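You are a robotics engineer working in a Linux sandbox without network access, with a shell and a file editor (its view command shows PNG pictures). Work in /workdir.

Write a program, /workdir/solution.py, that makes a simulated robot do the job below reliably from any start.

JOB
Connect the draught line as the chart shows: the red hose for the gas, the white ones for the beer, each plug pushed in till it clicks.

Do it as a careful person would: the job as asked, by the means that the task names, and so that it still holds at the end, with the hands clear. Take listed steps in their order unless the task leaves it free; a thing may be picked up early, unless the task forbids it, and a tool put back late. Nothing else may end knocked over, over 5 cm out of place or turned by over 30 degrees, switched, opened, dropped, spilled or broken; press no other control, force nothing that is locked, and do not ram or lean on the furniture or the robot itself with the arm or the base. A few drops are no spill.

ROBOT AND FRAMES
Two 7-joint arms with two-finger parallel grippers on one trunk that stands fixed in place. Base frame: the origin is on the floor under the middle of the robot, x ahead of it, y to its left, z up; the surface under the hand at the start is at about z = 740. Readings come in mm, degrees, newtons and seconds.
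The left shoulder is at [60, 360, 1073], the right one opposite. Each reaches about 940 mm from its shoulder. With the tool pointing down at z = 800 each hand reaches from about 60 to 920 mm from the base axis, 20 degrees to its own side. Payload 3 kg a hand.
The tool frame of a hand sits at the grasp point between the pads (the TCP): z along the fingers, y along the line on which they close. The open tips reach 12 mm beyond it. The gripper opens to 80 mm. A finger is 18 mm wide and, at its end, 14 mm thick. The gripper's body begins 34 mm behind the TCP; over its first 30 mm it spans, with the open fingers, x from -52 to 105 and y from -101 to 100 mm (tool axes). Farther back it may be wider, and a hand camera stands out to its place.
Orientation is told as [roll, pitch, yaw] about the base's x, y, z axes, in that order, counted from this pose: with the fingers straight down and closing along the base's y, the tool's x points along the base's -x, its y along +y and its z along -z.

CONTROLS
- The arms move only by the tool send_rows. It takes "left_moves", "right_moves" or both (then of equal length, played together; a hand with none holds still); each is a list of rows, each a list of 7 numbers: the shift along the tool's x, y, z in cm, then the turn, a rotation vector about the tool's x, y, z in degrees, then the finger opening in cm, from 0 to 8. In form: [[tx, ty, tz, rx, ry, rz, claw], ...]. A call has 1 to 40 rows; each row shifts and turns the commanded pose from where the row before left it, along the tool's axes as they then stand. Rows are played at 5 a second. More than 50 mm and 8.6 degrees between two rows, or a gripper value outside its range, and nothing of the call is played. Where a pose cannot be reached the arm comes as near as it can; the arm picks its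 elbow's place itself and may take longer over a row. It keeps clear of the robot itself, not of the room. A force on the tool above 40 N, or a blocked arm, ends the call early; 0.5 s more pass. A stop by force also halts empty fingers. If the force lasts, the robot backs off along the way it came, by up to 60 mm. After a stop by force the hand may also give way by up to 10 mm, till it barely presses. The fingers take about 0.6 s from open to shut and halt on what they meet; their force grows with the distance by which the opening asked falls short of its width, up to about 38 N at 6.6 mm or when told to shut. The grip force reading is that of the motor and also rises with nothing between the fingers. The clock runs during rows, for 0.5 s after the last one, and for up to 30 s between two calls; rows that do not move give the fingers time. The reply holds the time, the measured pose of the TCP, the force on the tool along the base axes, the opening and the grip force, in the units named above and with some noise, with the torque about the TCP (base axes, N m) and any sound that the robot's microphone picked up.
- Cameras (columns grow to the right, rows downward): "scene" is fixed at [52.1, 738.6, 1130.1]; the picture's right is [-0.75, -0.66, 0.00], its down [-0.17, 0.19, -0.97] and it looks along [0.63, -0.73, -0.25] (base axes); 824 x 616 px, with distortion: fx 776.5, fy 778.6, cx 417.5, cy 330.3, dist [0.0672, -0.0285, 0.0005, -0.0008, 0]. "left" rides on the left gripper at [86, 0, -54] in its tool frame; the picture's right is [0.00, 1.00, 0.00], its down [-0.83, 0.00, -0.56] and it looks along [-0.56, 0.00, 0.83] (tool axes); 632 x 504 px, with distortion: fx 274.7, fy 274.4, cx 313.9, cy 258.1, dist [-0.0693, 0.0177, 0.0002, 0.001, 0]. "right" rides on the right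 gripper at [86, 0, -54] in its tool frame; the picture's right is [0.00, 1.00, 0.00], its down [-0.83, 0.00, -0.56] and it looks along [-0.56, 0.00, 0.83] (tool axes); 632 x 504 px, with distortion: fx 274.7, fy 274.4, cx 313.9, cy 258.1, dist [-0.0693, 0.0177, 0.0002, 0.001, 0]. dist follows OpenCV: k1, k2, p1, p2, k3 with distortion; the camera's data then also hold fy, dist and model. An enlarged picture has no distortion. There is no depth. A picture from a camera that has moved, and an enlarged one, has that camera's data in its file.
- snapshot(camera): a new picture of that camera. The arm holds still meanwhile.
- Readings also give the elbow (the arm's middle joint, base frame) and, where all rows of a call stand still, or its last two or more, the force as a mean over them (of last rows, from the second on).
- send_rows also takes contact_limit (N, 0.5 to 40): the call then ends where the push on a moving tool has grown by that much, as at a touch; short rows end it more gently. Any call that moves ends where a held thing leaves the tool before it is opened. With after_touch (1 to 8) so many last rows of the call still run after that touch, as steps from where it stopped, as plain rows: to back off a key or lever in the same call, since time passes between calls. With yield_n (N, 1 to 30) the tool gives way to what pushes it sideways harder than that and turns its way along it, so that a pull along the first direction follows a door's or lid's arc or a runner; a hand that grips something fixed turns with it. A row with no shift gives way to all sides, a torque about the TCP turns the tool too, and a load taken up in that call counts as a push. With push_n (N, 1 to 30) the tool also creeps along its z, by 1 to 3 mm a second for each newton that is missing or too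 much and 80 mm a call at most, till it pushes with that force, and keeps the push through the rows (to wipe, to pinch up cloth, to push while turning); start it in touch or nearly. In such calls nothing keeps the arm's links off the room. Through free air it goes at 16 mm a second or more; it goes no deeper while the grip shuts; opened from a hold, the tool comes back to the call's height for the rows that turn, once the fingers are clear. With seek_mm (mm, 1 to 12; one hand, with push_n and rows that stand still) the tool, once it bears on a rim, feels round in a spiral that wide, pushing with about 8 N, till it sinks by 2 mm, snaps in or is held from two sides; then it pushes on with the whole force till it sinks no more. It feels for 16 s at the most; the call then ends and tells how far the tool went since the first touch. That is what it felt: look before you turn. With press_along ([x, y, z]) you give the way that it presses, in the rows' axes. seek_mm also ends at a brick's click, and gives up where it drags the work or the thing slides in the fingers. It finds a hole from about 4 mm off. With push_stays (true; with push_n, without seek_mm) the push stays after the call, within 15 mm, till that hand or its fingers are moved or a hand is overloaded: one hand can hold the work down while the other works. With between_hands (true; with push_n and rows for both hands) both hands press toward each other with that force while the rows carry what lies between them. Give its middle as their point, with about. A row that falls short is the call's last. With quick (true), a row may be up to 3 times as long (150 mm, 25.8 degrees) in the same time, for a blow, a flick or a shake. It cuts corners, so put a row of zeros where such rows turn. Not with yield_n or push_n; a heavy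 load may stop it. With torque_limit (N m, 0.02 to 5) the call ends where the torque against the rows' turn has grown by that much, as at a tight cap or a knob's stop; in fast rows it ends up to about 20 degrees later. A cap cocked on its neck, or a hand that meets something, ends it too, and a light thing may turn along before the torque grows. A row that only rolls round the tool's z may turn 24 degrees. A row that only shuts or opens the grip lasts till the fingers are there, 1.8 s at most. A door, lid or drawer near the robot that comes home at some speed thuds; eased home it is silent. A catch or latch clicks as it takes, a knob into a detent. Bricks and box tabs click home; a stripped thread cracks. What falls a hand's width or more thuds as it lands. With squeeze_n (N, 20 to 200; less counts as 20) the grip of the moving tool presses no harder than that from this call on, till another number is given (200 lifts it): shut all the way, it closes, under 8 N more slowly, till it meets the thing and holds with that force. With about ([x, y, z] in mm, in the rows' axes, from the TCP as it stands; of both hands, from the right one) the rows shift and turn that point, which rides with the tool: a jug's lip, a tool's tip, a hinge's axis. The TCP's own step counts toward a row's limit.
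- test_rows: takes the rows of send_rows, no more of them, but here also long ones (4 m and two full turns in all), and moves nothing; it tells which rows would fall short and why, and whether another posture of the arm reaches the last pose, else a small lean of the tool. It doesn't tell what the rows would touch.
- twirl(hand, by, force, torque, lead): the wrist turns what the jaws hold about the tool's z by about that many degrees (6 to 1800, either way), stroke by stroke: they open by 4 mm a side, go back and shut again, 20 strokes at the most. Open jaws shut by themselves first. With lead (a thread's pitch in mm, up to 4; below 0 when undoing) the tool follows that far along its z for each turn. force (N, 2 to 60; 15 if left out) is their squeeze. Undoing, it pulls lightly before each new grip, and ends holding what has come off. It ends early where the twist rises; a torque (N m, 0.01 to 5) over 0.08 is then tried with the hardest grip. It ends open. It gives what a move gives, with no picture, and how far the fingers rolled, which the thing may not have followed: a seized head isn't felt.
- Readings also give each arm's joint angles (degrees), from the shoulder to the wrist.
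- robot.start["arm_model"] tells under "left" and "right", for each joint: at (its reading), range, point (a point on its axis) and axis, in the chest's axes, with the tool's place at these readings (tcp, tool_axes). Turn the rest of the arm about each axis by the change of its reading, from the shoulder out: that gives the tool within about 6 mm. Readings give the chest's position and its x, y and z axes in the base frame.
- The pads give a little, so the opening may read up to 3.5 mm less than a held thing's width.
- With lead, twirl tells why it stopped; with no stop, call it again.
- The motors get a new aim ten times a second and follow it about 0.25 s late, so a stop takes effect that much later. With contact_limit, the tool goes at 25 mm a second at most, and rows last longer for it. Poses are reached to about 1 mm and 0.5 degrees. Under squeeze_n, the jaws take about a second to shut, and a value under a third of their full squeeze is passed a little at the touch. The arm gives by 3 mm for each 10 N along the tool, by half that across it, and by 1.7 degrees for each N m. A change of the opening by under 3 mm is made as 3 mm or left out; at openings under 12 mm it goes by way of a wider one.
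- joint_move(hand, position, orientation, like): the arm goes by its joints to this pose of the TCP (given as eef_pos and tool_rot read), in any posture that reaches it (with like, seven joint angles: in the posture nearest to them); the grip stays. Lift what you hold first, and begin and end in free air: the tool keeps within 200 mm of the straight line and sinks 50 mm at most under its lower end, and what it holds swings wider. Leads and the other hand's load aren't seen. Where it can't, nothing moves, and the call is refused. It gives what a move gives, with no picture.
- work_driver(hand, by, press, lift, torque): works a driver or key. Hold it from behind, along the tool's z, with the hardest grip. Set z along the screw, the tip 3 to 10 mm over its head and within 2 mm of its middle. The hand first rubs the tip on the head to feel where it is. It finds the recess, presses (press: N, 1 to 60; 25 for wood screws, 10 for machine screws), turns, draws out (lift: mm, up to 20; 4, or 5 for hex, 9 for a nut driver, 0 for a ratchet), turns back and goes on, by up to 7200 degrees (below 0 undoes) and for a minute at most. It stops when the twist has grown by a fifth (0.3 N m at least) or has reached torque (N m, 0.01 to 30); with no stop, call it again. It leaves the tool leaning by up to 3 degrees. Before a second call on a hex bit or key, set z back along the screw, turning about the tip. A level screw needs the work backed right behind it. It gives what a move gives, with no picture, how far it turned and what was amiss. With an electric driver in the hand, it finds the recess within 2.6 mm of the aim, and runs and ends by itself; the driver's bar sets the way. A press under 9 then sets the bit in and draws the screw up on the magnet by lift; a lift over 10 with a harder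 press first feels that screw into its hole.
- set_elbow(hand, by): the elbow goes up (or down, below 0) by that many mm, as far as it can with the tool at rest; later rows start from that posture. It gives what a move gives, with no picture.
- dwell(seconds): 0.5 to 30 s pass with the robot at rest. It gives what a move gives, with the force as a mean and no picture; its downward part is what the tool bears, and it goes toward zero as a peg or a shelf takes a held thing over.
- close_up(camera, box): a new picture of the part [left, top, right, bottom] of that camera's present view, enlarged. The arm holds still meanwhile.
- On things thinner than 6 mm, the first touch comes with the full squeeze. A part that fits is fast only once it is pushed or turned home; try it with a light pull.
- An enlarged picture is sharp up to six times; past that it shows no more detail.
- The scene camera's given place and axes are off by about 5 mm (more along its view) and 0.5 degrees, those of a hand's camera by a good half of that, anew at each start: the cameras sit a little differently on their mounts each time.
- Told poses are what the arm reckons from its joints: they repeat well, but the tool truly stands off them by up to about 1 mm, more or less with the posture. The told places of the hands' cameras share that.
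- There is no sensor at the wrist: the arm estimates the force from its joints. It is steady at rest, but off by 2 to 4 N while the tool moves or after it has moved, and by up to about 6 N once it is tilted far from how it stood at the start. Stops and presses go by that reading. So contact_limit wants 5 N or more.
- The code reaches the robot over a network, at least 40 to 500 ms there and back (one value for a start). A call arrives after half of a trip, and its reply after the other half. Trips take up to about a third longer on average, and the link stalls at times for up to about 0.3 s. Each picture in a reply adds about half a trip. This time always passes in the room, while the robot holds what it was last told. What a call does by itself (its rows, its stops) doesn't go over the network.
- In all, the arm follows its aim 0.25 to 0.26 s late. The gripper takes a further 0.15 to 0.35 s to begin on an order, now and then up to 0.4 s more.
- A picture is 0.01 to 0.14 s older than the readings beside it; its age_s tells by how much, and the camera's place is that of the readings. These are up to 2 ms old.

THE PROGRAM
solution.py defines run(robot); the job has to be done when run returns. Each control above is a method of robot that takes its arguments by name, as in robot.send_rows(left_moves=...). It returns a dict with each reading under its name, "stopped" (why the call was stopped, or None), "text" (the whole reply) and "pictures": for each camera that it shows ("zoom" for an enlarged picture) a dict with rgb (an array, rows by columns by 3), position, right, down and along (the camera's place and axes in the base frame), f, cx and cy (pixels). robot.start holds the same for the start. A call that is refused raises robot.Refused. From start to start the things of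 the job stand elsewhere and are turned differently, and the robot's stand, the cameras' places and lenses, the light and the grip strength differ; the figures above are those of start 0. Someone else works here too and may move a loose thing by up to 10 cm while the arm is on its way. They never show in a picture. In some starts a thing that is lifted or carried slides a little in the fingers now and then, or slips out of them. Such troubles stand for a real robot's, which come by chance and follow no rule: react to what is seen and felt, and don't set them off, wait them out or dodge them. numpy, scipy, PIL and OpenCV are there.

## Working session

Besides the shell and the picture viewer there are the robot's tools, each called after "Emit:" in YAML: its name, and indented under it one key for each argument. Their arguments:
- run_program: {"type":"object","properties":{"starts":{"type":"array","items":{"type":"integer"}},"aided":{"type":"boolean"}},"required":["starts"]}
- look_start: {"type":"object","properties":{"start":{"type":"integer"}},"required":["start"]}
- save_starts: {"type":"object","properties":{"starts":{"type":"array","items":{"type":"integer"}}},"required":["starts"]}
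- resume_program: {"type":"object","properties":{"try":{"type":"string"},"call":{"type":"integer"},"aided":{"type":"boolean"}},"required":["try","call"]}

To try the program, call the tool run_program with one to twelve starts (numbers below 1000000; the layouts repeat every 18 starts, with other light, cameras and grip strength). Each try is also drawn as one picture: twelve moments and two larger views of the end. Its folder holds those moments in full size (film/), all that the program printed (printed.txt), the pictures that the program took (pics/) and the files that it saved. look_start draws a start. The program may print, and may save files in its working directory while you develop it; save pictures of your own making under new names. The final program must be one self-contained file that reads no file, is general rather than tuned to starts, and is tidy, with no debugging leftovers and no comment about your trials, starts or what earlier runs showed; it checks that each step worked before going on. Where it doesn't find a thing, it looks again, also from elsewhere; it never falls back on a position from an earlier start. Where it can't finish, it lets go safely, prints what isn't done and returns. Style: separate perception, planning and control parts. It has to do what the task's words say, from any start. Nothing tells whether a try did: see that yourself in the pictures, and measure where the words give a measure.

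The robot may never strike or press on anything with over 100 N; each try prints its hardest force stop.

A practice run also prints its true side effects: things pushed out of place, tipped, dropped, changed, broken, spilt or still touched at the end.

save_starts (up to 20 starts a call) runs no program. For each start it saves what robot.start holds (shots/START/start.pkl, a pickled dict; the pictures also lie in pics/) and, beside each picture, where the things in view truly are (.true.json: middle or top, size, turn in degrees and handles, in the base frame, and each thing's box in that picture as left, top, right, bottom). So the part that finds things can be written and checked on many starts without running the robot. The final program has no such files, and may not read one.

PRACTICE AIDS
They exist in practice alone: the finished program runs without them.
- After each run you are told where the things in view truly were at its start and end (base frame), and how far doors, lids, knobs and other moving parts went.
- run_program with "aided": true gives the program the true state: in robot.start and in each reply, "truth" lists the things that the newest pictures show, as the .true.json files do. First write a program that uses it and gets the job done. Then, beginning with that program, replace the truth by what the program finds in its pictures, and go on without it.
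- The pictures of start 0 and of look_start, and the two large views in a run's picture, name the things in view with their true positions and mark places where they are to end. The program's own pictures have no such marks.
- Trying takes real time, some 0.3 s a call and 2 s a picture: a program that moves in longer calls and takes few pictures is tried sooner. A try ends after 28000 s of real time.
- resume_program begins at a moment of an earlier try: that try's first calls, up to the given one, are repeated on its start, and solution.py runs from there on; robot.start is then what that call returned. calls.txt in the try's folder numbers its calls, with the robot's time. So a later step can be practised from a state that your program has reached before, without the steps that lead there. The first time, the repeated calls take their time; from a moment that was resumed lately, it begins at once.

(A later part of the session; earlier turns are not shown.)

View /workdir/view/m.png

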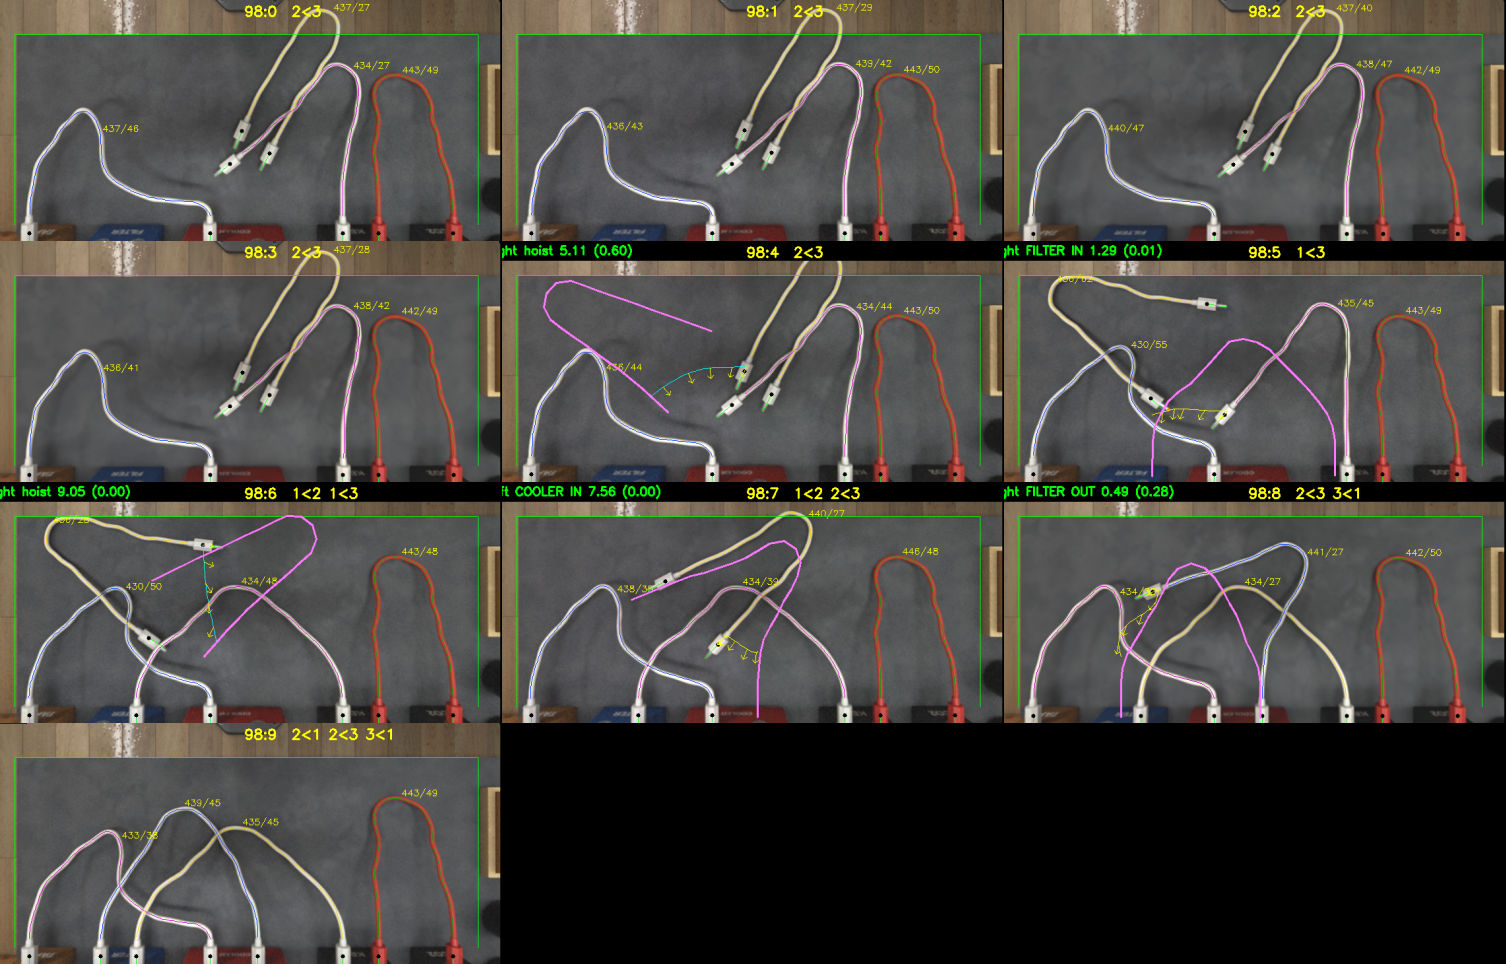

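```bash
cd /workdir && ls && ls parts old dev && wc -l parts/*.py && cat parts/00_head.py
```

```text
dev
log.txt
old
parts
pics
runs
shots
solution.py
start0
view
dev:
base.py
build.sh
cal.py
callof.py
cam.py
e1.py
e10.py
e11.py
e12.py
e13.py
e14.py
e2.py
e3.py
e4.py
e5.py
e6.py
e7.py
e8.py
e9.py
ed.py
ex.py
ins.py
kin.py
land.py
lib.py
mkres.py
mont.py
plan.py
plugviews.pkl
res.py
res2.py
show.py
show2.py
show3.py
sim.py
stereo.py
t1.py
t10.py
t11.py
t12.py
t13.py
t14.py
t15.py
t16.py
t17.py
t18.py
t19.py
t2.py
t20.py
t21.py
t22.py
t23.py
t24.py
t25.py
t26.py
t27.py
t3.py
t4.py
t5.py
t6.py
t7.py
t8.py
t9.py
wrap.py

old:
parts_v1
parts_v2
parts_v3
parts_v4
parts_v5
parts_v6
parts_v7_neck
parts_v8

parts:
00_head.py
20_perception.py
30_planning.py
40_control.py
50_job.py
    87 parts/00_head.py
   589 parts/20_perception.py
   905 parts/30_planning.py
   365 parts/40_control.py
   194 parts/50_job.py
  2140 total
"""Connect the draught line as the chart on the wall shows.

Perception finds the sockets, the plugs and the run of each hose with the hand cameras.
Planning picks the next plug to push in, or a hose to pull clear, with a model of the hand
and of a hose that slides on the bench. Control carries that out and checks it.
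Lengths are in mm and angles in degrees, in the base frame, unless said otherwise.
"""
import copy
import functools
import itertools
import re
from collections import Counter
from dataclasses import dataclass, field, replace

import cv2
import numpy as np
from scipy import ndimage, optimize
from scipy.spatial import cKDTree
from scipy.spatial.transform import Rotation

CHART = (("red", "CO2 OUT", "KEG GAS"),
         ("white", "KEG BEER", "FILTER IN"),
         ("white", "FILTER OUT", "COOLER IN"),
         ("white", "COOLER OUT", "TAP IN"))
# An appliance is known by its colour and its number of sockets; they are named left to right.
PORTS = {("black", 1): ("CO2 OUT",),
         ("black", 2): ("KEG GAS", "KEG BEER"),
         ("red", 2): ("COOLER IN", "COOLER OUT"),
         ("blue", 2): ("FILTER IN", "FILTER OUT"),
         ("wood", 1): ("TAP IN",)}
COLOUR_OF = {port: colour for colour, *ports in CHART for port in ports}
MATE_OF = {a: b for _, *ports in CHART for a, b in (ports, ports[::-1])}

BENCH_Z = 740.0
RING_RADII = (7.6, 11.0)    # the grey ring round a socket
# A plug is measured along its axis from the middle of its eight-sided body.
PLUG_HALF = 13.0            # half the body's length
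PLUG_RADIUS = 8.3
PLUG_TIP = 29.0             # end of the metal stem
STEM_RADIUS = 4.0
PLUG_TAIL = 24.0            # end of the collar, where the hose begins
HOSE_RADIUS = 3.0
HOSE_LENGTH = 434.0         # from collar to collar
DROOP = 250.0               # length of hose that hangs clear of the bench behind a socket

X, Y, Z = np.eye(3)
FINGERS_DOWN = np.diag([-1.0, 1.0, -1.0])


class Trouble(Exception):
    """A step did not work out."""


def ramp(value, low, high):
    return np.clip((value - low) / (high - low), 0.0, 1.0)


def heading(yaw):
    """Level unit vector(s) for a yaw."""
    a = np.radians(yaw)
    return np.stack([np.cos(a), np.sin(a), np.zeros_like(a)], axis=-1)


def yaw_of(v):
    return np.degrees(np.arctan2(v[..., 1], v[..., 0]))


def wrap(angle):
    return (angle + 180.0) % 360.0 - 180.0


def hand_axes(yaw, tilt=0.0, roll=0.0):
    """Tool axes with the fingers tilted toward `yaw` and rolled about that direction."""
    angles = np.stack(np.broadcast_arrays(yaw, roll, np.negative(tilt)), axis=-1)
    turn = Rotation.from_euler("ZXY", angles.reshape(-1, 3), degrees=True).as_matrix()
    return turn.reshape(angles.shape + (3,)) @ FINGERS_DOWN


def arc_lengths(points):
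    return np.r_[0.0, np.cumsum(np.linalg.norm(np.diff(points, axis=0), axis=1))]


def along_curve(points, at):
    """The points of a polyline at the given arc lengths."""
    s = arc_lengths(points)
    return np.stack([np.interp(at, s, c) for c in points.T], axis=-1)
```

```bash
cd /workdir && cat parts/20_perception.py | head -520
```

```text
# ---------------------------------------------------------------------------------------------
# Perception
# ---------------------------------------------------------------------------------------------

def sample(image, uv):
    """Bilinear samples of a one-channel image at (column, row) places."""
    return ndimage.map_coordinates(image, [uv[..., 1], uv[..., 0]], order=1, mode="constant")


class View:
    """A hand camera's picture, placed by the tool's pose and the camera's mount on the tool."""

    def __init__(self, picture, tool_position, tool_axes, mount):
        self.picture, self.tool_position, self.tool_axes = picture, tool_position, tool_axes
        self.rgb = picture["rgb"]
        self.focal = np.array([picture["f"], picture.get("fy", picture["f"])])
        self.centre = np.array([picture["cx"], picture["cy"]])
        self.dist = np.array(picture.get("dist", np.zeros(5)), float)
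        self.place(mount)

    def place(self, mount):
        """`mount` holds the camera's place in the tool frame and a small turn off its told axes."""
        self.position = self.tool_position + self.tool_axes @ mount[:3]
        told = np.array([self.picture[k] for k in ("right", "down", "along")], float)
        turn = Rotation.from_rotvec(self.tool_axes @ mount[3:], degrees=True)
        self.axes = (turn * Rotation.from_matrix(told.T)).as_matrix().T

    def project(self, points):
        q = (np.asarray(points) - self.position) @ self.axes.T
        x, y = (np.clip(q[..., i] / np.maximum(q[..., 2], 1.0), -2.0, 2.0) for i in (0, 1))
        k1, k2, p1, p2, k3 = self.dist
        r2 = x * x + y * y
        radial = 1 + r2 * (k1 + r2 * (k2 + r2 * k3))
        return np.stack([x * radial + 2 * p1 * x * y + p2 * (r2 + 2 * x * x),
                         y * radial + 2 * p2 * x * y + p1 * (r2 + 2 * y * y)],
                        axis=-1) * self.focal + self.centre

    def rays(self, uv):
        seen = ((np.reshape(uv, (-1, 2)) - self.centre) / self.focal)[:, None]
        flat = cv2.undistortPointsIter(seen, np.eye(3), self.dist, None, None, (3, 30, 1e-8))[:, 0]
        d = np.c_[flat, np.ones(len(flat))] @ self.axes
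        return d / np.linalg.norm(d, axis=1, keepdims=True)

    def rectify(self, origin, column_step, row_step, size):
        """The picture laid out on a plane; black where the plane is out of view."""
        rows, columns = np.mgrid[:size[1], :size[0]]
        uv = self.project(origin + columns[..., None] * column_step + rows[..., None] * row_step)
        return cv2.remap(self.rgb, uv.astype(np.float32), None, cv2.INTER_LINEAR).astype(np.float32)


def slide_to_plane(eye, points, axis, value):
    """Where the lines from `eye` through `points` meet the plane on which that axis has `value`."""
    d = points - eye
    return eye + d * ((value - eye[..., axis]) / d[..., axis])[..., None]


# --- Sockets ---

def find_filter(view):
    """Rough (x, y) of the foot of the blue filter's front, or None."""
    image = cv2.GaussianBlur(view.rgb, (0, 0), 1.2).astype(float) + 4
    blue = (image[..., 2] > 1.3 * image[..., 0]) & (image[..., 2] > 1.1 * image[..., 1])
    labels, count = ndimage.label(ndimage.binary_opening(blue, np.ones((5, 5))))
    if not count:
        return None
    rows, columns = np.nonzero(labels == 1 + np.bincount(labels.ravel())[1:].argmax())
    if len(rows) < 500:
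        return None
    spots = slide_to_plane(view.position, view.position + view.rays(np.c_[columns, rows]), 2, BENCH_Z)
    front = np.percentile(spots[:, 0], 1)
    return np.array([front, np.median(spots[spots[:, 0] < front + 25, 1])])


def colour_name(rgb):
    red, green, blue = rgb + 4.0
    if blue > 1.25 * red:
        return "blue"
    if red > 1.3 * blue and red - blue > 16:
        return "red" if green - blue < 0.25 * (red - blue) else "wood"
    return "black"


def find_rings(view, face_x):
    """Pixel place and surrounding colour of each socket ring on an upright face near `face_x`."""
    scale, half = 0.5, 29
    radius = np.hypot(*np.mgrid[-half:half + 1, -half:half + 1]) * scale
    inner, outer = RING_RADII
    pattern = ramp(radius, inner - 0.25, inner + 0.25) * ramp(radius, outer + 0.25, outer - 0.25)
    origin = np.array([face_x, view.position[1] - 400, BENCH_Z + 130])
    image = view.rectify(origin, scale * Y, -scale * Z, (1600, 320))
    match = cv2.matchTemplate(image.min(axis=2), cv2.GaussianBlur(np.float32(pattern), (0, 0), 1.3),
                              cv2.TM_CCOEFF_NORMED)
    peaks = (match == ndimage.maximum_filter(match, 41)) & (match > 0.66)
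    rings = []
    for v, u in np.argwhere(peaks[1:-1, 1:-1]) + 1:
        patch = image[v:v + 2 * half + 1, u:u + 2 * half + 1]
        if not patch.max(axis=2).all():
            continue
        du, dv = ((c - a) / (2 * (2 * b - a - c)) for a, b, c in (match[v, u - 1:u + 2], match[v - 1:v + 2, u]))
        spot = origin + scale * ((u + du + half) * Y - (v + dv + half) * Z)
        rings.append((view.project(spot), np.median(patch[radius > outer + 2], axis=0)))
    return rings


def ring_rays(views, face_x):
    """One record for each ring in each view: (side, view, ray, colour round it)."""
    return [(side, view, view.rays(uv)[0], rgb)
            for side in views for view in views[side] for uv, rgb in find_rings(view, face_x)]


def meet_face(seen, face_x):
    eyes = np.array([view.position for _, view, _, _ in seen])
    return slide_to_plane(eyes, eyes + np.array([ray for _, _, ray, _ in seen]), 0, face_x)


def sweep_face(views, guess_x):
    """The x of the plane on which the rings of the several views fall together."""
    seen = [s for offset in (-30, 0, 30) for s in ring_rays(views, guess_x + offset)]
    if len(seen) < 10:
        raise Trouble("no sockets in view")

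    def agreement(x):
        spots = meet_face(seen, x)
        return np.exp(-((spots[:, None] - spots) ** 2).sum(axis=2) / 50).sum()
    return max(np.arange(guess_x - 80, guess_x + 80, 2.0), key=agreement)


def name_sockets(ys, colours):
    """Port names of sockets that are listed from left to right."""
    groups = [[0]]
    for i in range(1, len(ys)):
        if colours[i] == colours[i - 1] and ys[i - 1] - ys[i] < 80:
            groups[-1].append(i)
        else:
            groups.append([i])
    names = [name for g in groups for name in PORTS.get((colours[g[0]], len(g)), (None,) * len(g))]
    if sorted(filter(None, names)) != sorted(COLOUR_OF):
        raise Trouble("not every socket was found")
    return names


def measure_sockets(views, mounts, guess_x):
    """Fit the row of sockets and both camera mounts to the rings seen from several poses.

    Returns the sockets as each arm reckons them, {side: {port: place}}, and the mounts.
    """
    face_x = sweep_face(views, guess_x)
    seen = ring_rays(views, face_x)
    spots = meet_face(seen, face_x)
    level = np.median(spots[:, 2])
    order = [i for i in np.argsort(-spots[:, 1]) if abs(spots[i, 2] - level) < 12]
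    groups = np.split(order, 1 + np.flatnonzero(-np.diff(spots[order, 1]) > 14))
    groups = [g for g in groups if len(g) >= 3]
    ys = [np.median(spots[g, 1]) for g in groups]
    names = name_sockets(ys, [colour_name(np.median([seen[i][3] for i in g], axis=0)) for g in groups])

    sides = list(views)
    used = [seen[i] for g in groups for i in g]
    socket = np.concatenate([[k] * len(g) for k, g in enumerate(groups)])
    arm = np.array([sides.index(s[0]) for s in used])
    eyes = np.array([s[1].position for s in used])
    axes = np.array([s[1].tool_axes for s in used])
    rays = np.array([s[2] for s in used])
    spread = np.tile([3.0, 3.0, 3.0, 0.3, 0.3, 0.3, 0.8, 0.8, 0.8], len(sides))

    def unpack(p):
        row = np.c_[np.full(len(ys), p[0]), p[2:2 + len(ys)], np.full(len(ys), p[1])]
        per_arm = p[2 + len(ys):].reshape(len(sides), 9)
        return row[None] + per_arm[:, None, 6:], per_arm[:, :6]

    def residuals(p):
        places, change = unpack(p)
        shift, turn = (np.einsum("nij,nj->ni", axes, c) for c in (change[arm, :3], np.radians(change[arm, 3:])))
        miss = np.cross(places[arm, socket] - eyes - shift, rays + np.cross(turn, rays))
        return np.r_[miss.ravel() / 0.5, p[2 + len(ys):] / spread]

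    fit = optimize.least_squares(residuals, np.r_[face_x, level, ys, 0 * spread], loss="soft_l1")
    if np.median(np.abs(fit.fun)) > 1.5:
        raise Trouble("the views of the sockets disagree")
    places, change = unpack(fit.x)
    return ({side: {name: place for name, place in zip(names, row) if name} for side, row in zip(sides, places)},
            {side: mounts[side] + c for side, c in zip(sides, change)})


# --- The bench from above ---

@dataclass
class End:
    """One end of a hose: a plug that lies loose, or one that sits in the socket `port`."""
    centre: np.ndarray
    yaw: float
    port: str = None
    doubt: float = 0.0
    pitch: float = 0.0
    pinned: bool = False    # the hose's other half lies across this one

    @property
    def tail(self):
        return self.centre - PLUG_TAIL * heading(self.yaw)

    @property
    def tip(self):
        pitch = np.radians(self.pitch)
        return self.centre + PLUG_TIP * (np.cos(pitch) * heading(self.yaw) + np.sin(pitch) * Z)


@dataclass(eq=False)
class Hose:
    """A hose from the collar of ends[0] on; ends[1] is None where that plug was not seen."""
    colour: str
    ends: tuple
    points: np.ndarray
    certainty: float = 0.0
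    beneath: Counter = field(default_factory=Counter)   # the hoses that lie across this one, and how often

    @property
    def ports(self):
        return [end.port for end in self.ends if end and end.port]


def seated_end(port, place):
    return End(place - PLUG_HALF * X, 0.0, port)


def colour_maps(image, reach):
    """How white and how red each pixel is (0 to 1), in an image that is scaled to the mat's grey."""
    darkest = image.min(axis=2)
    ground = cv2.morphologyEx(cv2.blur(darkest, (3, 3)), cv2.MORPH_OPEN, np.ones((reach, reach), np.uint8))
    ground = np.clip(cv2.blur(ground, (reach, reach)), 0.6, 1.3)
    white = ramp(darkest / ground, 1.3, 1.7) * ramp(darkest / (image.max(axis=2) + 1e-3), 0.6, 0.72)
    red = ramp(image[..., 0] / (image[..., 1:].max(axis=2) + 0.1), 1.45, 1.95)
    return {"white": white, "red": red}


class BenchMap:
    """The bench in front of the appliances at 1 mm a pixel, from pictures that share one viewpoint."""
    LEVEL = BENCH_Z + 5
    DEPTH = 400

    def __init__(self, tiles, face_x, y_range):
        self.eye = tiles[0].position
        self.face_x = face_x
        self.origin = np.array([face_x - self.DEPTH, y_range[0], self.LEVEL])
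        size = (int(y_range[1] - y_range[0]), self.DEPTH + 40)
        total, weight = 0.0, 1e-6
        for tile in tiles:
            image = tile.rectify(self.origin, Y, X, size)
            inside = ndimage.binary_erosion(image.any(axis=2), iterations=2)
            mat = np.median(image[150:self.DEPTH - 20][inside[150:self.DEPTH - 20]], axis=0)
            share = ndimage.distance_transform_edt(inside)[..., None] ** 2
            total, weight = total + share * image / mat, weight + share
        self.image = np.float32(total / weight)
        self.shown = colour_maps(self.image, 31)
        self.maps = {colour: shown.copy() for colour, shown in self.shown.items()}
        for shown in self.maps.values():
            shown[self.DEPTH + 1:] = 0

    def pixel(self, points):
        return (slide_to_plane(self.eye, np.asarray(points), 2, self.LEVEL) - self.origin)[..., 1::-1]

    def point(self, uv, z):
        flat = self.origin + uv[..., :1] * Y + uv[..., 1:] * X
        return slide_to_plane(self.eye, flat, 2, z)

    def free_area(self):
        """(front x, right y, left y) of the bare mat; edges or other things bound it."""
        image = cv2.blur(self.image, (3, 3))
        grey = (image.min(axis=2) > 0.8 * image.max(axis=2)) & (image[..., 1] > 0.5)
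        free = (grey | (ndimage.maximum_filter(self.maps["red"], 7) > 0.5))[:self.DEPTH - 5]
        middle = free.shape[1] // 2

        def run_out(share, limit):
            stops = np.flatnonzero(ndimage.median_filter(share, 5) < limit)
            return stops[0] if len(stops) else len(share)
        front = len(free) - run_out(free[::-1, middle - 250:middle + 250].mean(axis=1), 0.7)
        share = free[front + 5:].mean(axis=0)
        right, left = middle - run_out(share[middle::-1], 0.6), middle + run_out(share[middle:], 0.8)
        return self.origin[0] + front, self.origin[1] + right, self.origin[1] + left

    def holds_plug(self, end, colour):
        """Whether a plug of that colour stands out of the socket, hard by the face."""
        body = end.centre + np.array([[u, v, 6.0] for u in (-10, -5, 0, 5) for v in (-4, 0, 4)])
        return sample(self.shown[colour], self.pixel(body)).mean() > 0.6

    def evidence(self, colour):
        """The map of one colour, undecided where a hose of the other one may hide it."""
        other = self.maps["red" if colour == "white" else "white"]
        return np.maximum(self.maps[colour], 0.62 * ndimage.maximum_filter(other, 3))


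def grid(us, vs):
    return np.array(list(itertools.product(us, vs)), float)


def find_plugs(bench, colour, seated):
    """Loose plugs of a colour, best first: a thick oblong with a hose at one end only."""
    own, shown = bench.maps[colour], bench.evidence(colour)
    body = grid(range(-10, 11, 4), range(-6, 7, 3))
    beside = np.r_[grid(range(-12, 13, 4), (-12.5, 12.5)), grid((-18, -22, 18, 22), (-8, 8))]
    behind, ahead = grid((-19, -23, -27, -31, -35, -39), (0,)), grid((35, 38, 41), (0,))
    shape = ((1.0, shown, body), (-0.6, own, beside), (0.15, shown, behind), (-0.1, own, ahead))
    edges = ((1.0, shown, np.r_[grid(range(-12, 13, 3), (-7, 7)), grid((-12, 12), (-5, -6, 5, 6))]),
             (-1.0, own, np.r_[grid(range(-12, 13, 3), (-10, 10)), grid((-15.5, 15.5), (-6.5, -7.5, 6.5, 7.5))]))

    def best_yaws(pattern, spots, yaws):
        turns = [np.array([[np.sin(a), np.cos(a)], [np.cos(a), -np.sin(a)]]) for a in np.radians(yaws)]
        scores = np.array([sum(weight * sample(image, spots[:, None] + part @ turn).mean(axis=1)
                               for weight, image, part in pattern) for turn in turns])
        return scores.max(axis=0), yaws[scores.argmax(axis=0)]

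    spots = np.argwhere(cv2.blur(own, (11, 11))[::2, ::2] > 0.55)[:, ::-1] * 2.0
    scores, yaws = best_yaws(shape, spots, np.arange(0, 360, 7.5))
    taken = [bench.pixel(point) for end in seated for point in (end.centre, end.tail)]
    plugs = []
    for i in np.argsort(-scores):
        if scores[i] < 0.82 or len(plugs) == 8:
            break
        if all(np.linalg.norm(spots[i] - t) > 15 for t in taken):
            near = spots[i] + grid(range(-5, 6), range(-5, 6))
            fits, turns = best_yaws(edges, near, yaws[i] + np.arange(-10, 11, 2.0))
            plugs.append(End(bench.point(near[fits.argmax()], BENCH_Z + PLUG_RADIUS), wrap(turns[fits.argmax()]),
                             doubt=1.0 - float(ramp(scores[i], 0.85, 1.03))))
            taken += [spots[i], bench.pixel(plugs[-1].tail + 6 * heading(plugs[-1].yaw))]
    return plugs


def follow(shown, start, angle, goals, outside):
    """Beam search along a hose in the map.

    `goals` are (pixel, angle) at which it may end. Returns {goal index: [(cost, pixels)]};
    the index None stands for running off the mat or up an appliance.
    """
    step = 4.0
    turns = np.radians(np.arange(-21, 22, 3.5))
    place, angle, cost = start[None], np.array([angle]), np.zeros(1)
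    history, arrivals = [], {}
    for n in range(1, int(1.2 * HOSE_LENGTH / step)):
        parent = np.repeat(np.arange(len(place)), len(turns))
        turn = np.tile(turns, len(place))
        angle = angle[parent] + turn
        ahead = np.c_[np.cos(angle), np.sin(angle)]
        across = ahead[:, ::-1] * [-1, 1]
        place = place[parent] + step * ahead
        far_left, left, middle, right, far_right = (sample(shown, place + k * across) for k in (-5, -1.8, 0, 1.8, 5))
        cost = (cost[parent] + 3.0 * (1 - (left + middle + right) / 3) ** 2
                + 0.15 * np.minimum(far_left, far_right) + (4.0 if n > 2 else 1.0) * turn ** 2)
        order = np.argsort(cost)
        order = order[cost[order] < min(cost[order[0]] + 14, 45)]
        if not len(order):
            break
        cell = np.round(np.c_[place[order] / 1.3, angle[order] / 0.12]).astype(int) @ [1 << 24, 1 << 12, 1]
        order = order[np.sort(np.unique(cell, return_index=True)[1])]
        region = np.round(place[order] / 8).astype(int) @ [1 << 12, 1]
        by_region = np.argsort(region, kind="stable")
        rank = np.arange(len(order)) - np.searchsorted(region[by_region], region[by_region])
        order = order[np.sort(by_region[rank < 20])][:400]
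        place, angle, cost = place[order], angle[order], cost[order]
        history.append((place, parent[order]))
        for k, (goal, goal_angle) in enumerate(goals):
            total = cost + ((place - goal) ** 2).sum(axis=1) / 8 + 8 * (1 - np.cos(angle - goal_angle))
            i = total.argmin()
            if total[i] - cost[i] < 6:
                arrivals.setdefault(k, []).append((total[i], n, i))
        off = np.flatnonzero(outside(place))
        if len(off):
            arrivals.setdefault(None, []).append((cost[off[0]], n, off[0]))

    def path(n, i):
        pixels = []
        for places, parents in history[n - 1::-1]:
            pixels.append(places[i])
            i = parents[i]
        return np.array(pixels + [start])[::-1]
    return {k: [(c, path(n, i)) for c, n, i in found] for k, found in arrivals.items()}


def lift_trace(bench, pixels, first, last):
    """The trace in space: a loose hose lies on the bench, and a stiff one slopes down from a socket."""
    s = arc_lengths(pixels)
    z = np.full(len(s), BENCH_Z + HOSE_RADIUS)
    for end, distance in ((first, s), (last, s[-1] - s)):
        if end:
            reach = DROOP if end.port else 50.0
            rise = end.centre[2] - BENCH_Z - HOSE_RADIUS
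            z = np.maximum(z, BENCH_Z + HOSE_RADIUS + rise * np.cos(np.pi / 2 * ramp(distance, 0, reach)) ** 2)
    return bench.point(pixels, z)


def pairings(free, links):
    """Every way of choosing links among the ends `free` that uses no end twice."""
    if not free:
        yield ()
        return
    first, rest = free[0], free[1:]
    yield from pairings(rest, links)
    for other in (None,) + rest:
        if (first, other) in links:
            for more in pairings(tuple(k for k in rest if k != other), links):
                yield ((first, other),) + more


def trace_hoses(bench, colour, ends, area, known):
    """Join the ends into hoses that are smooth, of the right length and cover what is seen.

    `known` are the hoses of the last look: plugs that have not moved likely keep their mates.
    """
    front, right, _ = area
    shown = bench.evidence(colour)
    goals = []
    for end in ends:
        tail, centre = bench.pixel([end.tail, end.centre])
        goals.append((tail, np.arctan2(*(centre - tail)[::-1])))

    def outside(uv):
        x, y = bench.origin[0] + uv[:, 1], bench.origin[1] + uv[:, 0]
        return (y < right - 2) | (x < front - 2) | (x > bench.face_x - 1)

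    def unmoved(end):
        return next((k for k, hose in enumerate(known) for old in hose.ends if old and hose.colour == colour
                     and np.linalg.norm(old.centre - end.centre) < 6 and abs(wrap(old.yaw - end.yaw)) < 20), None)

    links = {}
    for i, (tail, angle) in enumerate(goals):
        for j, found in follow(shown, tail, angle + np.pi, goals, outside).items():
            if j == i:
                continue
            key = (i, j) if j is None or i < j else (j, i)
            for cost, pixels in found:
                points = lift_trace(bench, pixels, ends[i], None if j is None else ends[j])
                excess = arc_lengths(points)[-1] - HOSE_LENGTH
                if j is None:
                    cost += 14 + max(excess, 0) / 4 - 0.02 * len(pixels)
                else:
                    cost += min((excess / 9) ** 2, abs(excess) / 3, 12 if outside(pixels).sum() > 5 else np.inf)
                    if ends[i].port and ends[j].port:
                        cost += -4 if MATE_OF[ends[i].port] == ends[j].port else 8
                    elif unmoved(ends[i]) is not None and unmoved(ends[j]) is not None:
                        former = [known[unmoved(ends[k])] for k in (i, j)]
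                        trust = 2 + 0.5 * min(16, *(hose.certainty for hose in former))
                        cost += -trust if former[0] is former[1] else trust
                if cost < links.get(key, (np.inf,))[0]:
                    links[key] = (cost, pixels, points if key[0] == i else points[::-1])

    marks = np.argwhere(ndimage.binary_erosion(bench.maps[colour] > 0.6)[::2, ::2])[:, ::-1] * 2.0
    for end in ends:
        axis = bench.pixel(end.centre + np.outer(np.arange(-20, 31, 5), heading(end.yaw)))
        marks = marks[cKDTree(axis).query(marks)[0] > 11]
    covers = {key: cKDTree(link[1]).query(marks)[0] < 4.5 for key, link in links.items()}

    def total(choice):
        used = {k for key in choice for k in key}
        times = np.sum([covers[key] for key in choice], axis=0)
        return (sum(links[key][0] for key in choice) - 0.12 * (times > 0).sum() + 0.03 * (times > 1).sum()
                + sum(25 * (1 - end.doubt) for k, end in enumerate(ends) if k not in used))

    count = sum(row[0] == colour for row in CHART)
    ranked = sorted(((total(c), c) for c in pairings(tuple(range(len(ends))), links)
                     if sum(1 if j is not None else 0.5 for _, j in c) <= count), key=lambda r: r[0])
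    lowest, best = ranked[0]
    return [Hose(colour, (ends[i], None if j is None else ends[j]), links[i, j][2],
                 next(cost for cost, c in ranked if (i, j) not in c) - lowest) for i, j in best]


def centre_line(bench, hose):
    """Pixels along the middle of a hose and its plugs, 1 mm apart."""
    first, last = ([end.centre + PLUG_HALF * heading(end.yaw)] if end else [] for end in hose.ends)
    pixels = bench.pixel([*first, *hose.points, *last])
    return along_curve(pixels, np.arange(0, arc_lengths(pixels)[-1], 1.0))


def roughness(bench, pixels):
    """How much the colour changes along a line; where hoses cross, the upper one is the smoother."""
    across = np.gradient(pixels, axis=0)[:, ::-1] * [1, -1]
    shades = [np.mean([sample(bench.image[..., c], pixels + k * across) for k in (-1, 0, 1)], axis=0) for c in range(3)]
    return np.abs(np.diff(np.log(np.add(shades, 0.1)))).sum()


def note_crossings(bench, hoses):
    """Find out what lies on top wherever a hose crosses another one or itself."""
    lines = {hose: centre_line(bench, hose) for hose in hoses}
    for first, second in itertools.combinations_with_replacement(hoses, 2):
        ours, theirs = lines[first], lines[second]
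        if first is second:
            ours, theirs = ours[:len(ours) // 2 - 15], ours[len(ours) // 2 + 15:]
        if min(len(ours), len(theirs)) < 2:
            continue
        gaps = cKDTree(theirs).query(ours)[0]
        for (stretch,) in ndimage.find_objects(ndimage.label(gaps < 7)[0]):
            crossing = theirs[cKDTree(ours[stretch]).query(theirs)[0] < 7]
            if gaps[stretch].min() > 2 or min(len(ours[stretch]), len(crossing)) < 2:
                continue
            first_on_top = roughness(bench, ours[stretch]) < roughness(bench, crossing)
            if first is not second:
                lower, upper = (second, first) if first_on_top else (first, second)
                lower.beneath[upper] += 1
            elif first.ends[int(first_on_top)]:
                first.ends[int(first_on_top)].pinned = True


def find_strays(bench, hoses, area):
    """Points of hose or plug on the bench that belong to no trace."""
    seen = ndimage.binary_erosion(np.maximum(*bench.maps.values()) > 0.6)
    pixels = np.argwhere(seen[::3, ::3])[:, ::-1] * 3.0
    for hose in hoses:
        pixels = pixels[cKDTree(centre_line(bench, hose)).query(pixels)[0] > 18]
    points = bench.point(pixels, BENCH_Z + HOSE_RADIUS)
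    front, right, left = area
    return points[(points[:, 0] > front + 5) & (points[:, 0] < bench.face_x - 20)
                  & (points[:, 1] > right + 5) & (points[:, 1] < left - 8)]


# --- From close by ---

def close_map(view, colour):
    """How white or how red each pixel of a close view is, on a scale on which shade is a mere offset."""
    image = np.log(cv2.GaussianBlur(view.rgb, (0, 0), 1.0).astype(np.float32) + 6)
    return image[..., 0] - image[..., 1:].max(axis=2) if colour == "red" else image.min(axis=2)
```

```bash
cd /workdir && sed -n 520,600p parts/20_perception.py; cat parts/50_job.py
```

```text
def stands_out(image, inside, outside):
    """How clearly (0 to 1) the pixels `inside` stand out from those `outside`."""
    return np.tanh(np.maximum(sample(image, inside) - sample(image, outside), 0) / 0.22)


def find_stretch(view, colour, place, yaw):
    """How far to the left of `place` a stretch of hose with that yaw runs, and how clearly (0 to 1)."""
    image, shifts = close_map(view, colour), np.arange(-14, 14.1, 1.0)
    points = place + np.outer(np.linspace(-9, 9, 7), heading(yaw)) + shifts[:, None, None] * heading(yaw + 90)
    scores = np.min([stands_out(image, view.project(points + side * 1.5), view.project(points + side * 8))
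                     for side in (heading(yaw + 90), heading(yaw - 90))], axis=0).mean(axis=1)
    best = np.argmax(ndimage.uniform_filter1d(scores, 3) - np.abs(shifts) / 100)
    return shifts[best], scores[best]


def plug_outline(view, centre, yaw, pitch, roll):
    """Points on the outline of a lying plug's body in a view, and steps of 1 mm outward from them.

    The rear end is left out, as it is in its own shade, unless it hides all the rest.
    """
    corner = np.radians(roll + 22.5 + 45.0 * np.arange(8))[:, None]
    ahead, left, up = Rotation.from_euler("ZY", [yaw, -pitch], degrees=True).as_matrix().T
    rim = PLUG_RADIUS / np.cos(np.pi / 8) * (np.cos(corner) * left + np.sin(corner) * up)
    corners = view.project(centre + np.r_[rim + PLUG_HALF * ahead, rim - PLUG_HALF * ahead])
    first = cv2.convexHull(np.float32(corners), returnPoints=False)[:, 0]
    second = np.roll(first, -1)
    lit = (first < 8) | (second < 8) | (first >= 8).all()
    start, edge = corners[first[lit]], corners[second[lit]] - corners[first[lit]]
    length = np.linalg.norm(edge, axis=1)
    at = np.linspace(0, length.sum(), 90, endpoint=False)
    k = np.searchsorted(np.cumsum(length), at, side="right")
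    direction = edge[k] / length[k, None]
    points = start[k] + (at - np.cumsum(length)[k] + length[k])[:, None] * direction
    return points, direction[:, ::-1] * [1, -1] * view.focal[0] / ((centre - view.position) @ view.axes[2])


def fit_plug(views, colour, guess, search):
    """Fit a plug's outline to close views, from a guess that is within `search` mm.

    Returns the plug and the weakest contrast (0 to 1) along its outline in a view.
    """
    maps = [close_map(view, colour) for view in views]
    in_space = len(views) > 1
    frame = np.array([heading(guess.yaw), heading(guess.yaw + 90), Z * in_space])

    def contrasts(p, widths):
        out = []
        for view, image in zip(views, maps):
            points, outward = plug_outline(view, guess.centre + p[:3] @ frame, guess.yaw + p[3], *p[4:] * in_space)
            steps = np.multiply.outer(widths, outward)
            out.append(stands_out(image, points - steps, points + steps).mean())
        return np.array(out)

    def cost(p, widths):
        return 0.0002 * p[2] ** 2 + 0.00003 * p[4] ** 2 - contrasts(p, widths).mean()

    def refined(p):
        for widths, size in (((1.0, 2.0, 3.0), 2.0), ((0.4, 0.9), 0.6)):
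            simplex = np.r_[[p], p + size * np.diag([1, 1, 0.5, 3, 2, 4])]
            fit = optimize.minimize(cost, p, args=(widths,), method="Nelder-Mead",
                                    options=dict(initial_simplex=simplex, xatol=0.1, fatol=1e-4))
            p = fit.x
        return fit

    offsets = np.arange(-search, search + 0.1, 2.0)
    rough = min((np.r_[u, v, np.zeros(4)] for u in offsets for v in offsets), key=lambda p: cost(p, (1.5, 3.0)))
    rolls = (0, 15, 30) if in_space else (0,)
    p = min((refined(np.r_[rough[:5], roll]) for roll in rolls), key=lambda fit: fit.fun).x
    return End(guess.centre + p[:3] @ frame, guess.yaw + p[3], pitch=p[4]), contrasts(p, (1.0, 2.0)).min()


# ---------------------------------------------------------------------------------------------
# The job
# ---------------------------------------------------------------------------------------------

# Views of the sockets, as for the right hand: offset along the row, distance, yaw, tilt, roll.
SOCKET_VIEWS = ((-20, 270, 0, 25, 0), (-50, 260, -30, 22, 0), (110, 260, 0, 28, 0),
                (80, 280, 35, 22, 0), (100, 280, 0, 12, 22), (0, 280, 0, 12, -22))
ROW_LENGTH = 340.0          # roughly, from the filter to the middle of the other half of the row
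SURVEY_TILT = -8.0
SURVEY_OFFSETS = (0, 70, -70, 130, -130)    # tried in turn while no move is found
MOST_MOVES = 60


class Job:
    def __init__(self, robot):
        self.hands = {side: Hand(robot, side) for side in ("left", "right")}
        self.hand = self.hands["right"]
        self.random = np.random.default_rng(0)
        self.sockets = {}       # as each arm reckons them
        self.entered = set()    # the ports to which a plug has been brought
        self.unsure = set()     # those of them in which it may not be home
        self.presses = Counter()
        self.scene = None
        self.viewpoints = list(SURVEY_OFFSETS)
        self.failed = []        # the grips that came to nothing
        self.spent = Counter()  # the moves toward each line since the last click
        # An odd picture can also leave a fit with nothing to work on.
        self.setbacks = Trouble, robot.Refused, ValueError, IndexError

    def use(self, side):
        """Make that hand the working one; the other gets out of its way."""
        self.hands["left" if side == "right" else "right"].park()
        self.hand = self.hands[side]
        self.hand.rise()
        return self.hand

    def find_sockets(self):
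        for x, y in ((450, -150), (520, -60), (420, -260), (450, -150)):
            try:
                hand = self.use("right")
                hand.jump(np.array([x, y, BENCH_Z + 340.0]), FINGERS_DOWN, 0.0)
                rough = find_filter(hand.look())
                if rough is None:
                    raise Trouble("the filter is not in view")
                views = {side: self.view_sockets(side, rough) for side in ("right", "left")}
                self.sockets, mounts = measure_sockets(views, {s: h.mount for s, h in self.hands.items()}, rough[0])
            except self.setbacks as trouble:
                print("Looking again:", trouble)
            else:
                for side, hand in self.hands.items():
                    hand.mount = mounts[side]
                return
        raise Trouble("the sockets were not found")

    def view_sockets(self, side, rough):
        hand, views = self.use(side), []
        sign = hand.arm.sign
        for offset, distance, yaw, tilt, roll in SOCKET_VIEWS:
            target = np.array([rough[0], rough[1] + ROW_LENGTH * (side == "left") + sign * offset, BENCH_Z + 50])
            sight = hand_axes(sign * yaw, tilt, sign * roll) @ [-0.45, 0.0, 0.893]
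            hand.place_camera(target - distance * sight, sign * yaw, tilt, sign * roll)
            views.append(hand.look())
        return views

    def look_down(self, eye):
        """Put the working hand's camera at `eye`, or the other's if that is a stretch for it."""
        axes = hand_axes(0.0, SURVEY_TILT)

        def effort(side):
            strain = self.hands[side].arm.strain(eye - axes @ CAMERA_MOUNT[:3], axes, 0.0)
            return max(strain, 0.9), side != self.hand.side

        hand = self.use(min(self.hands, key=effort))
        hand.place_camera(eye, 0.0, SURVEY_TILT)
        return hand

    def survey(self, aside):
        """Look down on the bench, from so far `aside` of its middle, and trace the hoses."""
        places = np.array(list(self.sockets["right"].values()))
        face_x, middle = places[:, 0].mean(), (places[:, 1].min() + places[:, 1].max()) / 2
        hand = self.look_down(np.array([face_x - 215, middle + aside, BENCH_Z + 420]))
        sockets = self.sockets[hand.side]
        tiles = [hand.look(np.c_[grid((face_x - 340, face_x + 45), middle + np.array(ys)), np.full(4, BENCH_Z)])
                 for ys in ((-385, 12), (-12, 390))]
        bench = BenchMap(tiles, face_x, (middle - 395, middle + 395))
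        area = self.scene.area if self.scene else bench.free_area()
        seated = [seated_end(port, sockets[port]) for port in sorted(self.entered)]
        seated = [end for end in seated if bench.holds_plug(end, COLOUR_OF[end.port])]
        hoses = []
        for colour in ("red", "white"):
            ends = [end for end in seated if COLOUR_OF[end.port] == colour] + find_plugs(bench, colour, seated)
            hoses += trace_hoses(bench, colour, ends, area, self.scene.hoses if self.scene else [])
        note_crossings(bench, hoses)
        self.scene = Scene(sockets, area, hoses, tuple(end.port for end in seated), find_strays(bench, hoses, area))

    def missing(self, doubtful=()):
        """The lines of the chart that the last look does not show as connected, or that end in a doubtful port."""
        if self.scene is None:
            return [ports for _, *ports in CHART]
        astray = {port for hose in self.scene.hoses for port in hose.ports
                  if hose.certainty > 10 and len(hose.ports) == 2 and MATE_OF[port] not in hose.ports}
        return [ports for _, *ports in CHART if not set(ports) <= set(self.scene.taken) - astray - set(doubtful)]

    def carry_out(self, move):
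        grip = move.grip
        hand = self.use(grip.side)
        try:
            (place, axes), plug = aim(hand, self.scene, move)
            route = pick_route(hand, self.scene, move, (place, axes))
            lower(hand, place, axes)
            if grip.kind != RAKE:
                take_hold(hand, grip)
            tip = plug and (plug.tip - hand.position) @ hand.axes * [1, 0, 1]
            try:
                carry(hand, self.scene, move, route)
                if grip.kind == INSERT:
                    self.entered.add(grip.port)
                    self.unsure.add(grip.port)
                    plug_in(hand, self.sockets[grip.side][grip.port], grip, tip)
                    self.unsure.remove(grip.port)
            except Trouble:
                carry_back(hand, route)
                raise
        finally:
            let_go(hand, grip)

    def advance(self):
        """Choose the next move and carry it out."""
        arms = {side: hand.arm for side, hand in self.hands.items()}
        move = choose_move(self.scene, arms, self.failed, self.spent, self.random)
        if move is None:
            raise Trouble("no way to go on is in sight")
        self.viewpoints = list(SURVEY_OFFSETS)
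        self.spent[move.line] += 1
        self.failed.append(move.grip)
        self.carry_out(move)
        self.failed.pop()
        if move.grip.kind == INSERT:
            self.spent.clear()

    def plug_to_press(self):
        """A port whose plug may not be home and can be gripped, or None. A pop puts them all in doubt."""
        for hand in self.hands.values():
            if hand.popped:
                self.unsure |= self.entered
                self.presses.clear()
            hand.popped = False
        return next((port for port in self.scene.taken
                     if port in self.unsure and self.presses[port] < 2 and regrip_pose(self.scene, port)), None)

    def press_home(self, port):
        self.viewpoints = list(SURVEY_OFFSETS)
        self.presses[port] += 1
        place, axes = regrip_pose(self.scene, port)
        hand = self.use("left" if place[1] > 0 else "right")
        press_again(hand, place + self.sockets[hand.side][port] - self.scene.sockets[port], axes)
        self.unsure.remove(port)

    def connect(self):
        for _ in range(MOST_MOVES):
            try:
                self.survey(aside=self.viewpoints.pop(0))
                port = self.plug_to_press()
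                if port:
                    self.press_home(port)
                elif self.missing():
                    self.advance()
                else:
                    return
            except self.setbacks as trouble:
                print("Trying anew:", trouble)
            if not self.viewpoints:
                return

    def finish(self):
        for hand in self.hands.values():
            hand.park()


def run(robot):
    job = Job(robot)
    try:
        job.find_sockets()
        job.connect()
    except Trouble as trouble:
        print("Giving up:", trouble)
    job.finish()
    missing = job.missing(job.unsure)
    for first, second in missing:
        print(f"Not done: {first} to {second}")
    if not missing:
        print("All four lines are connected.")
```

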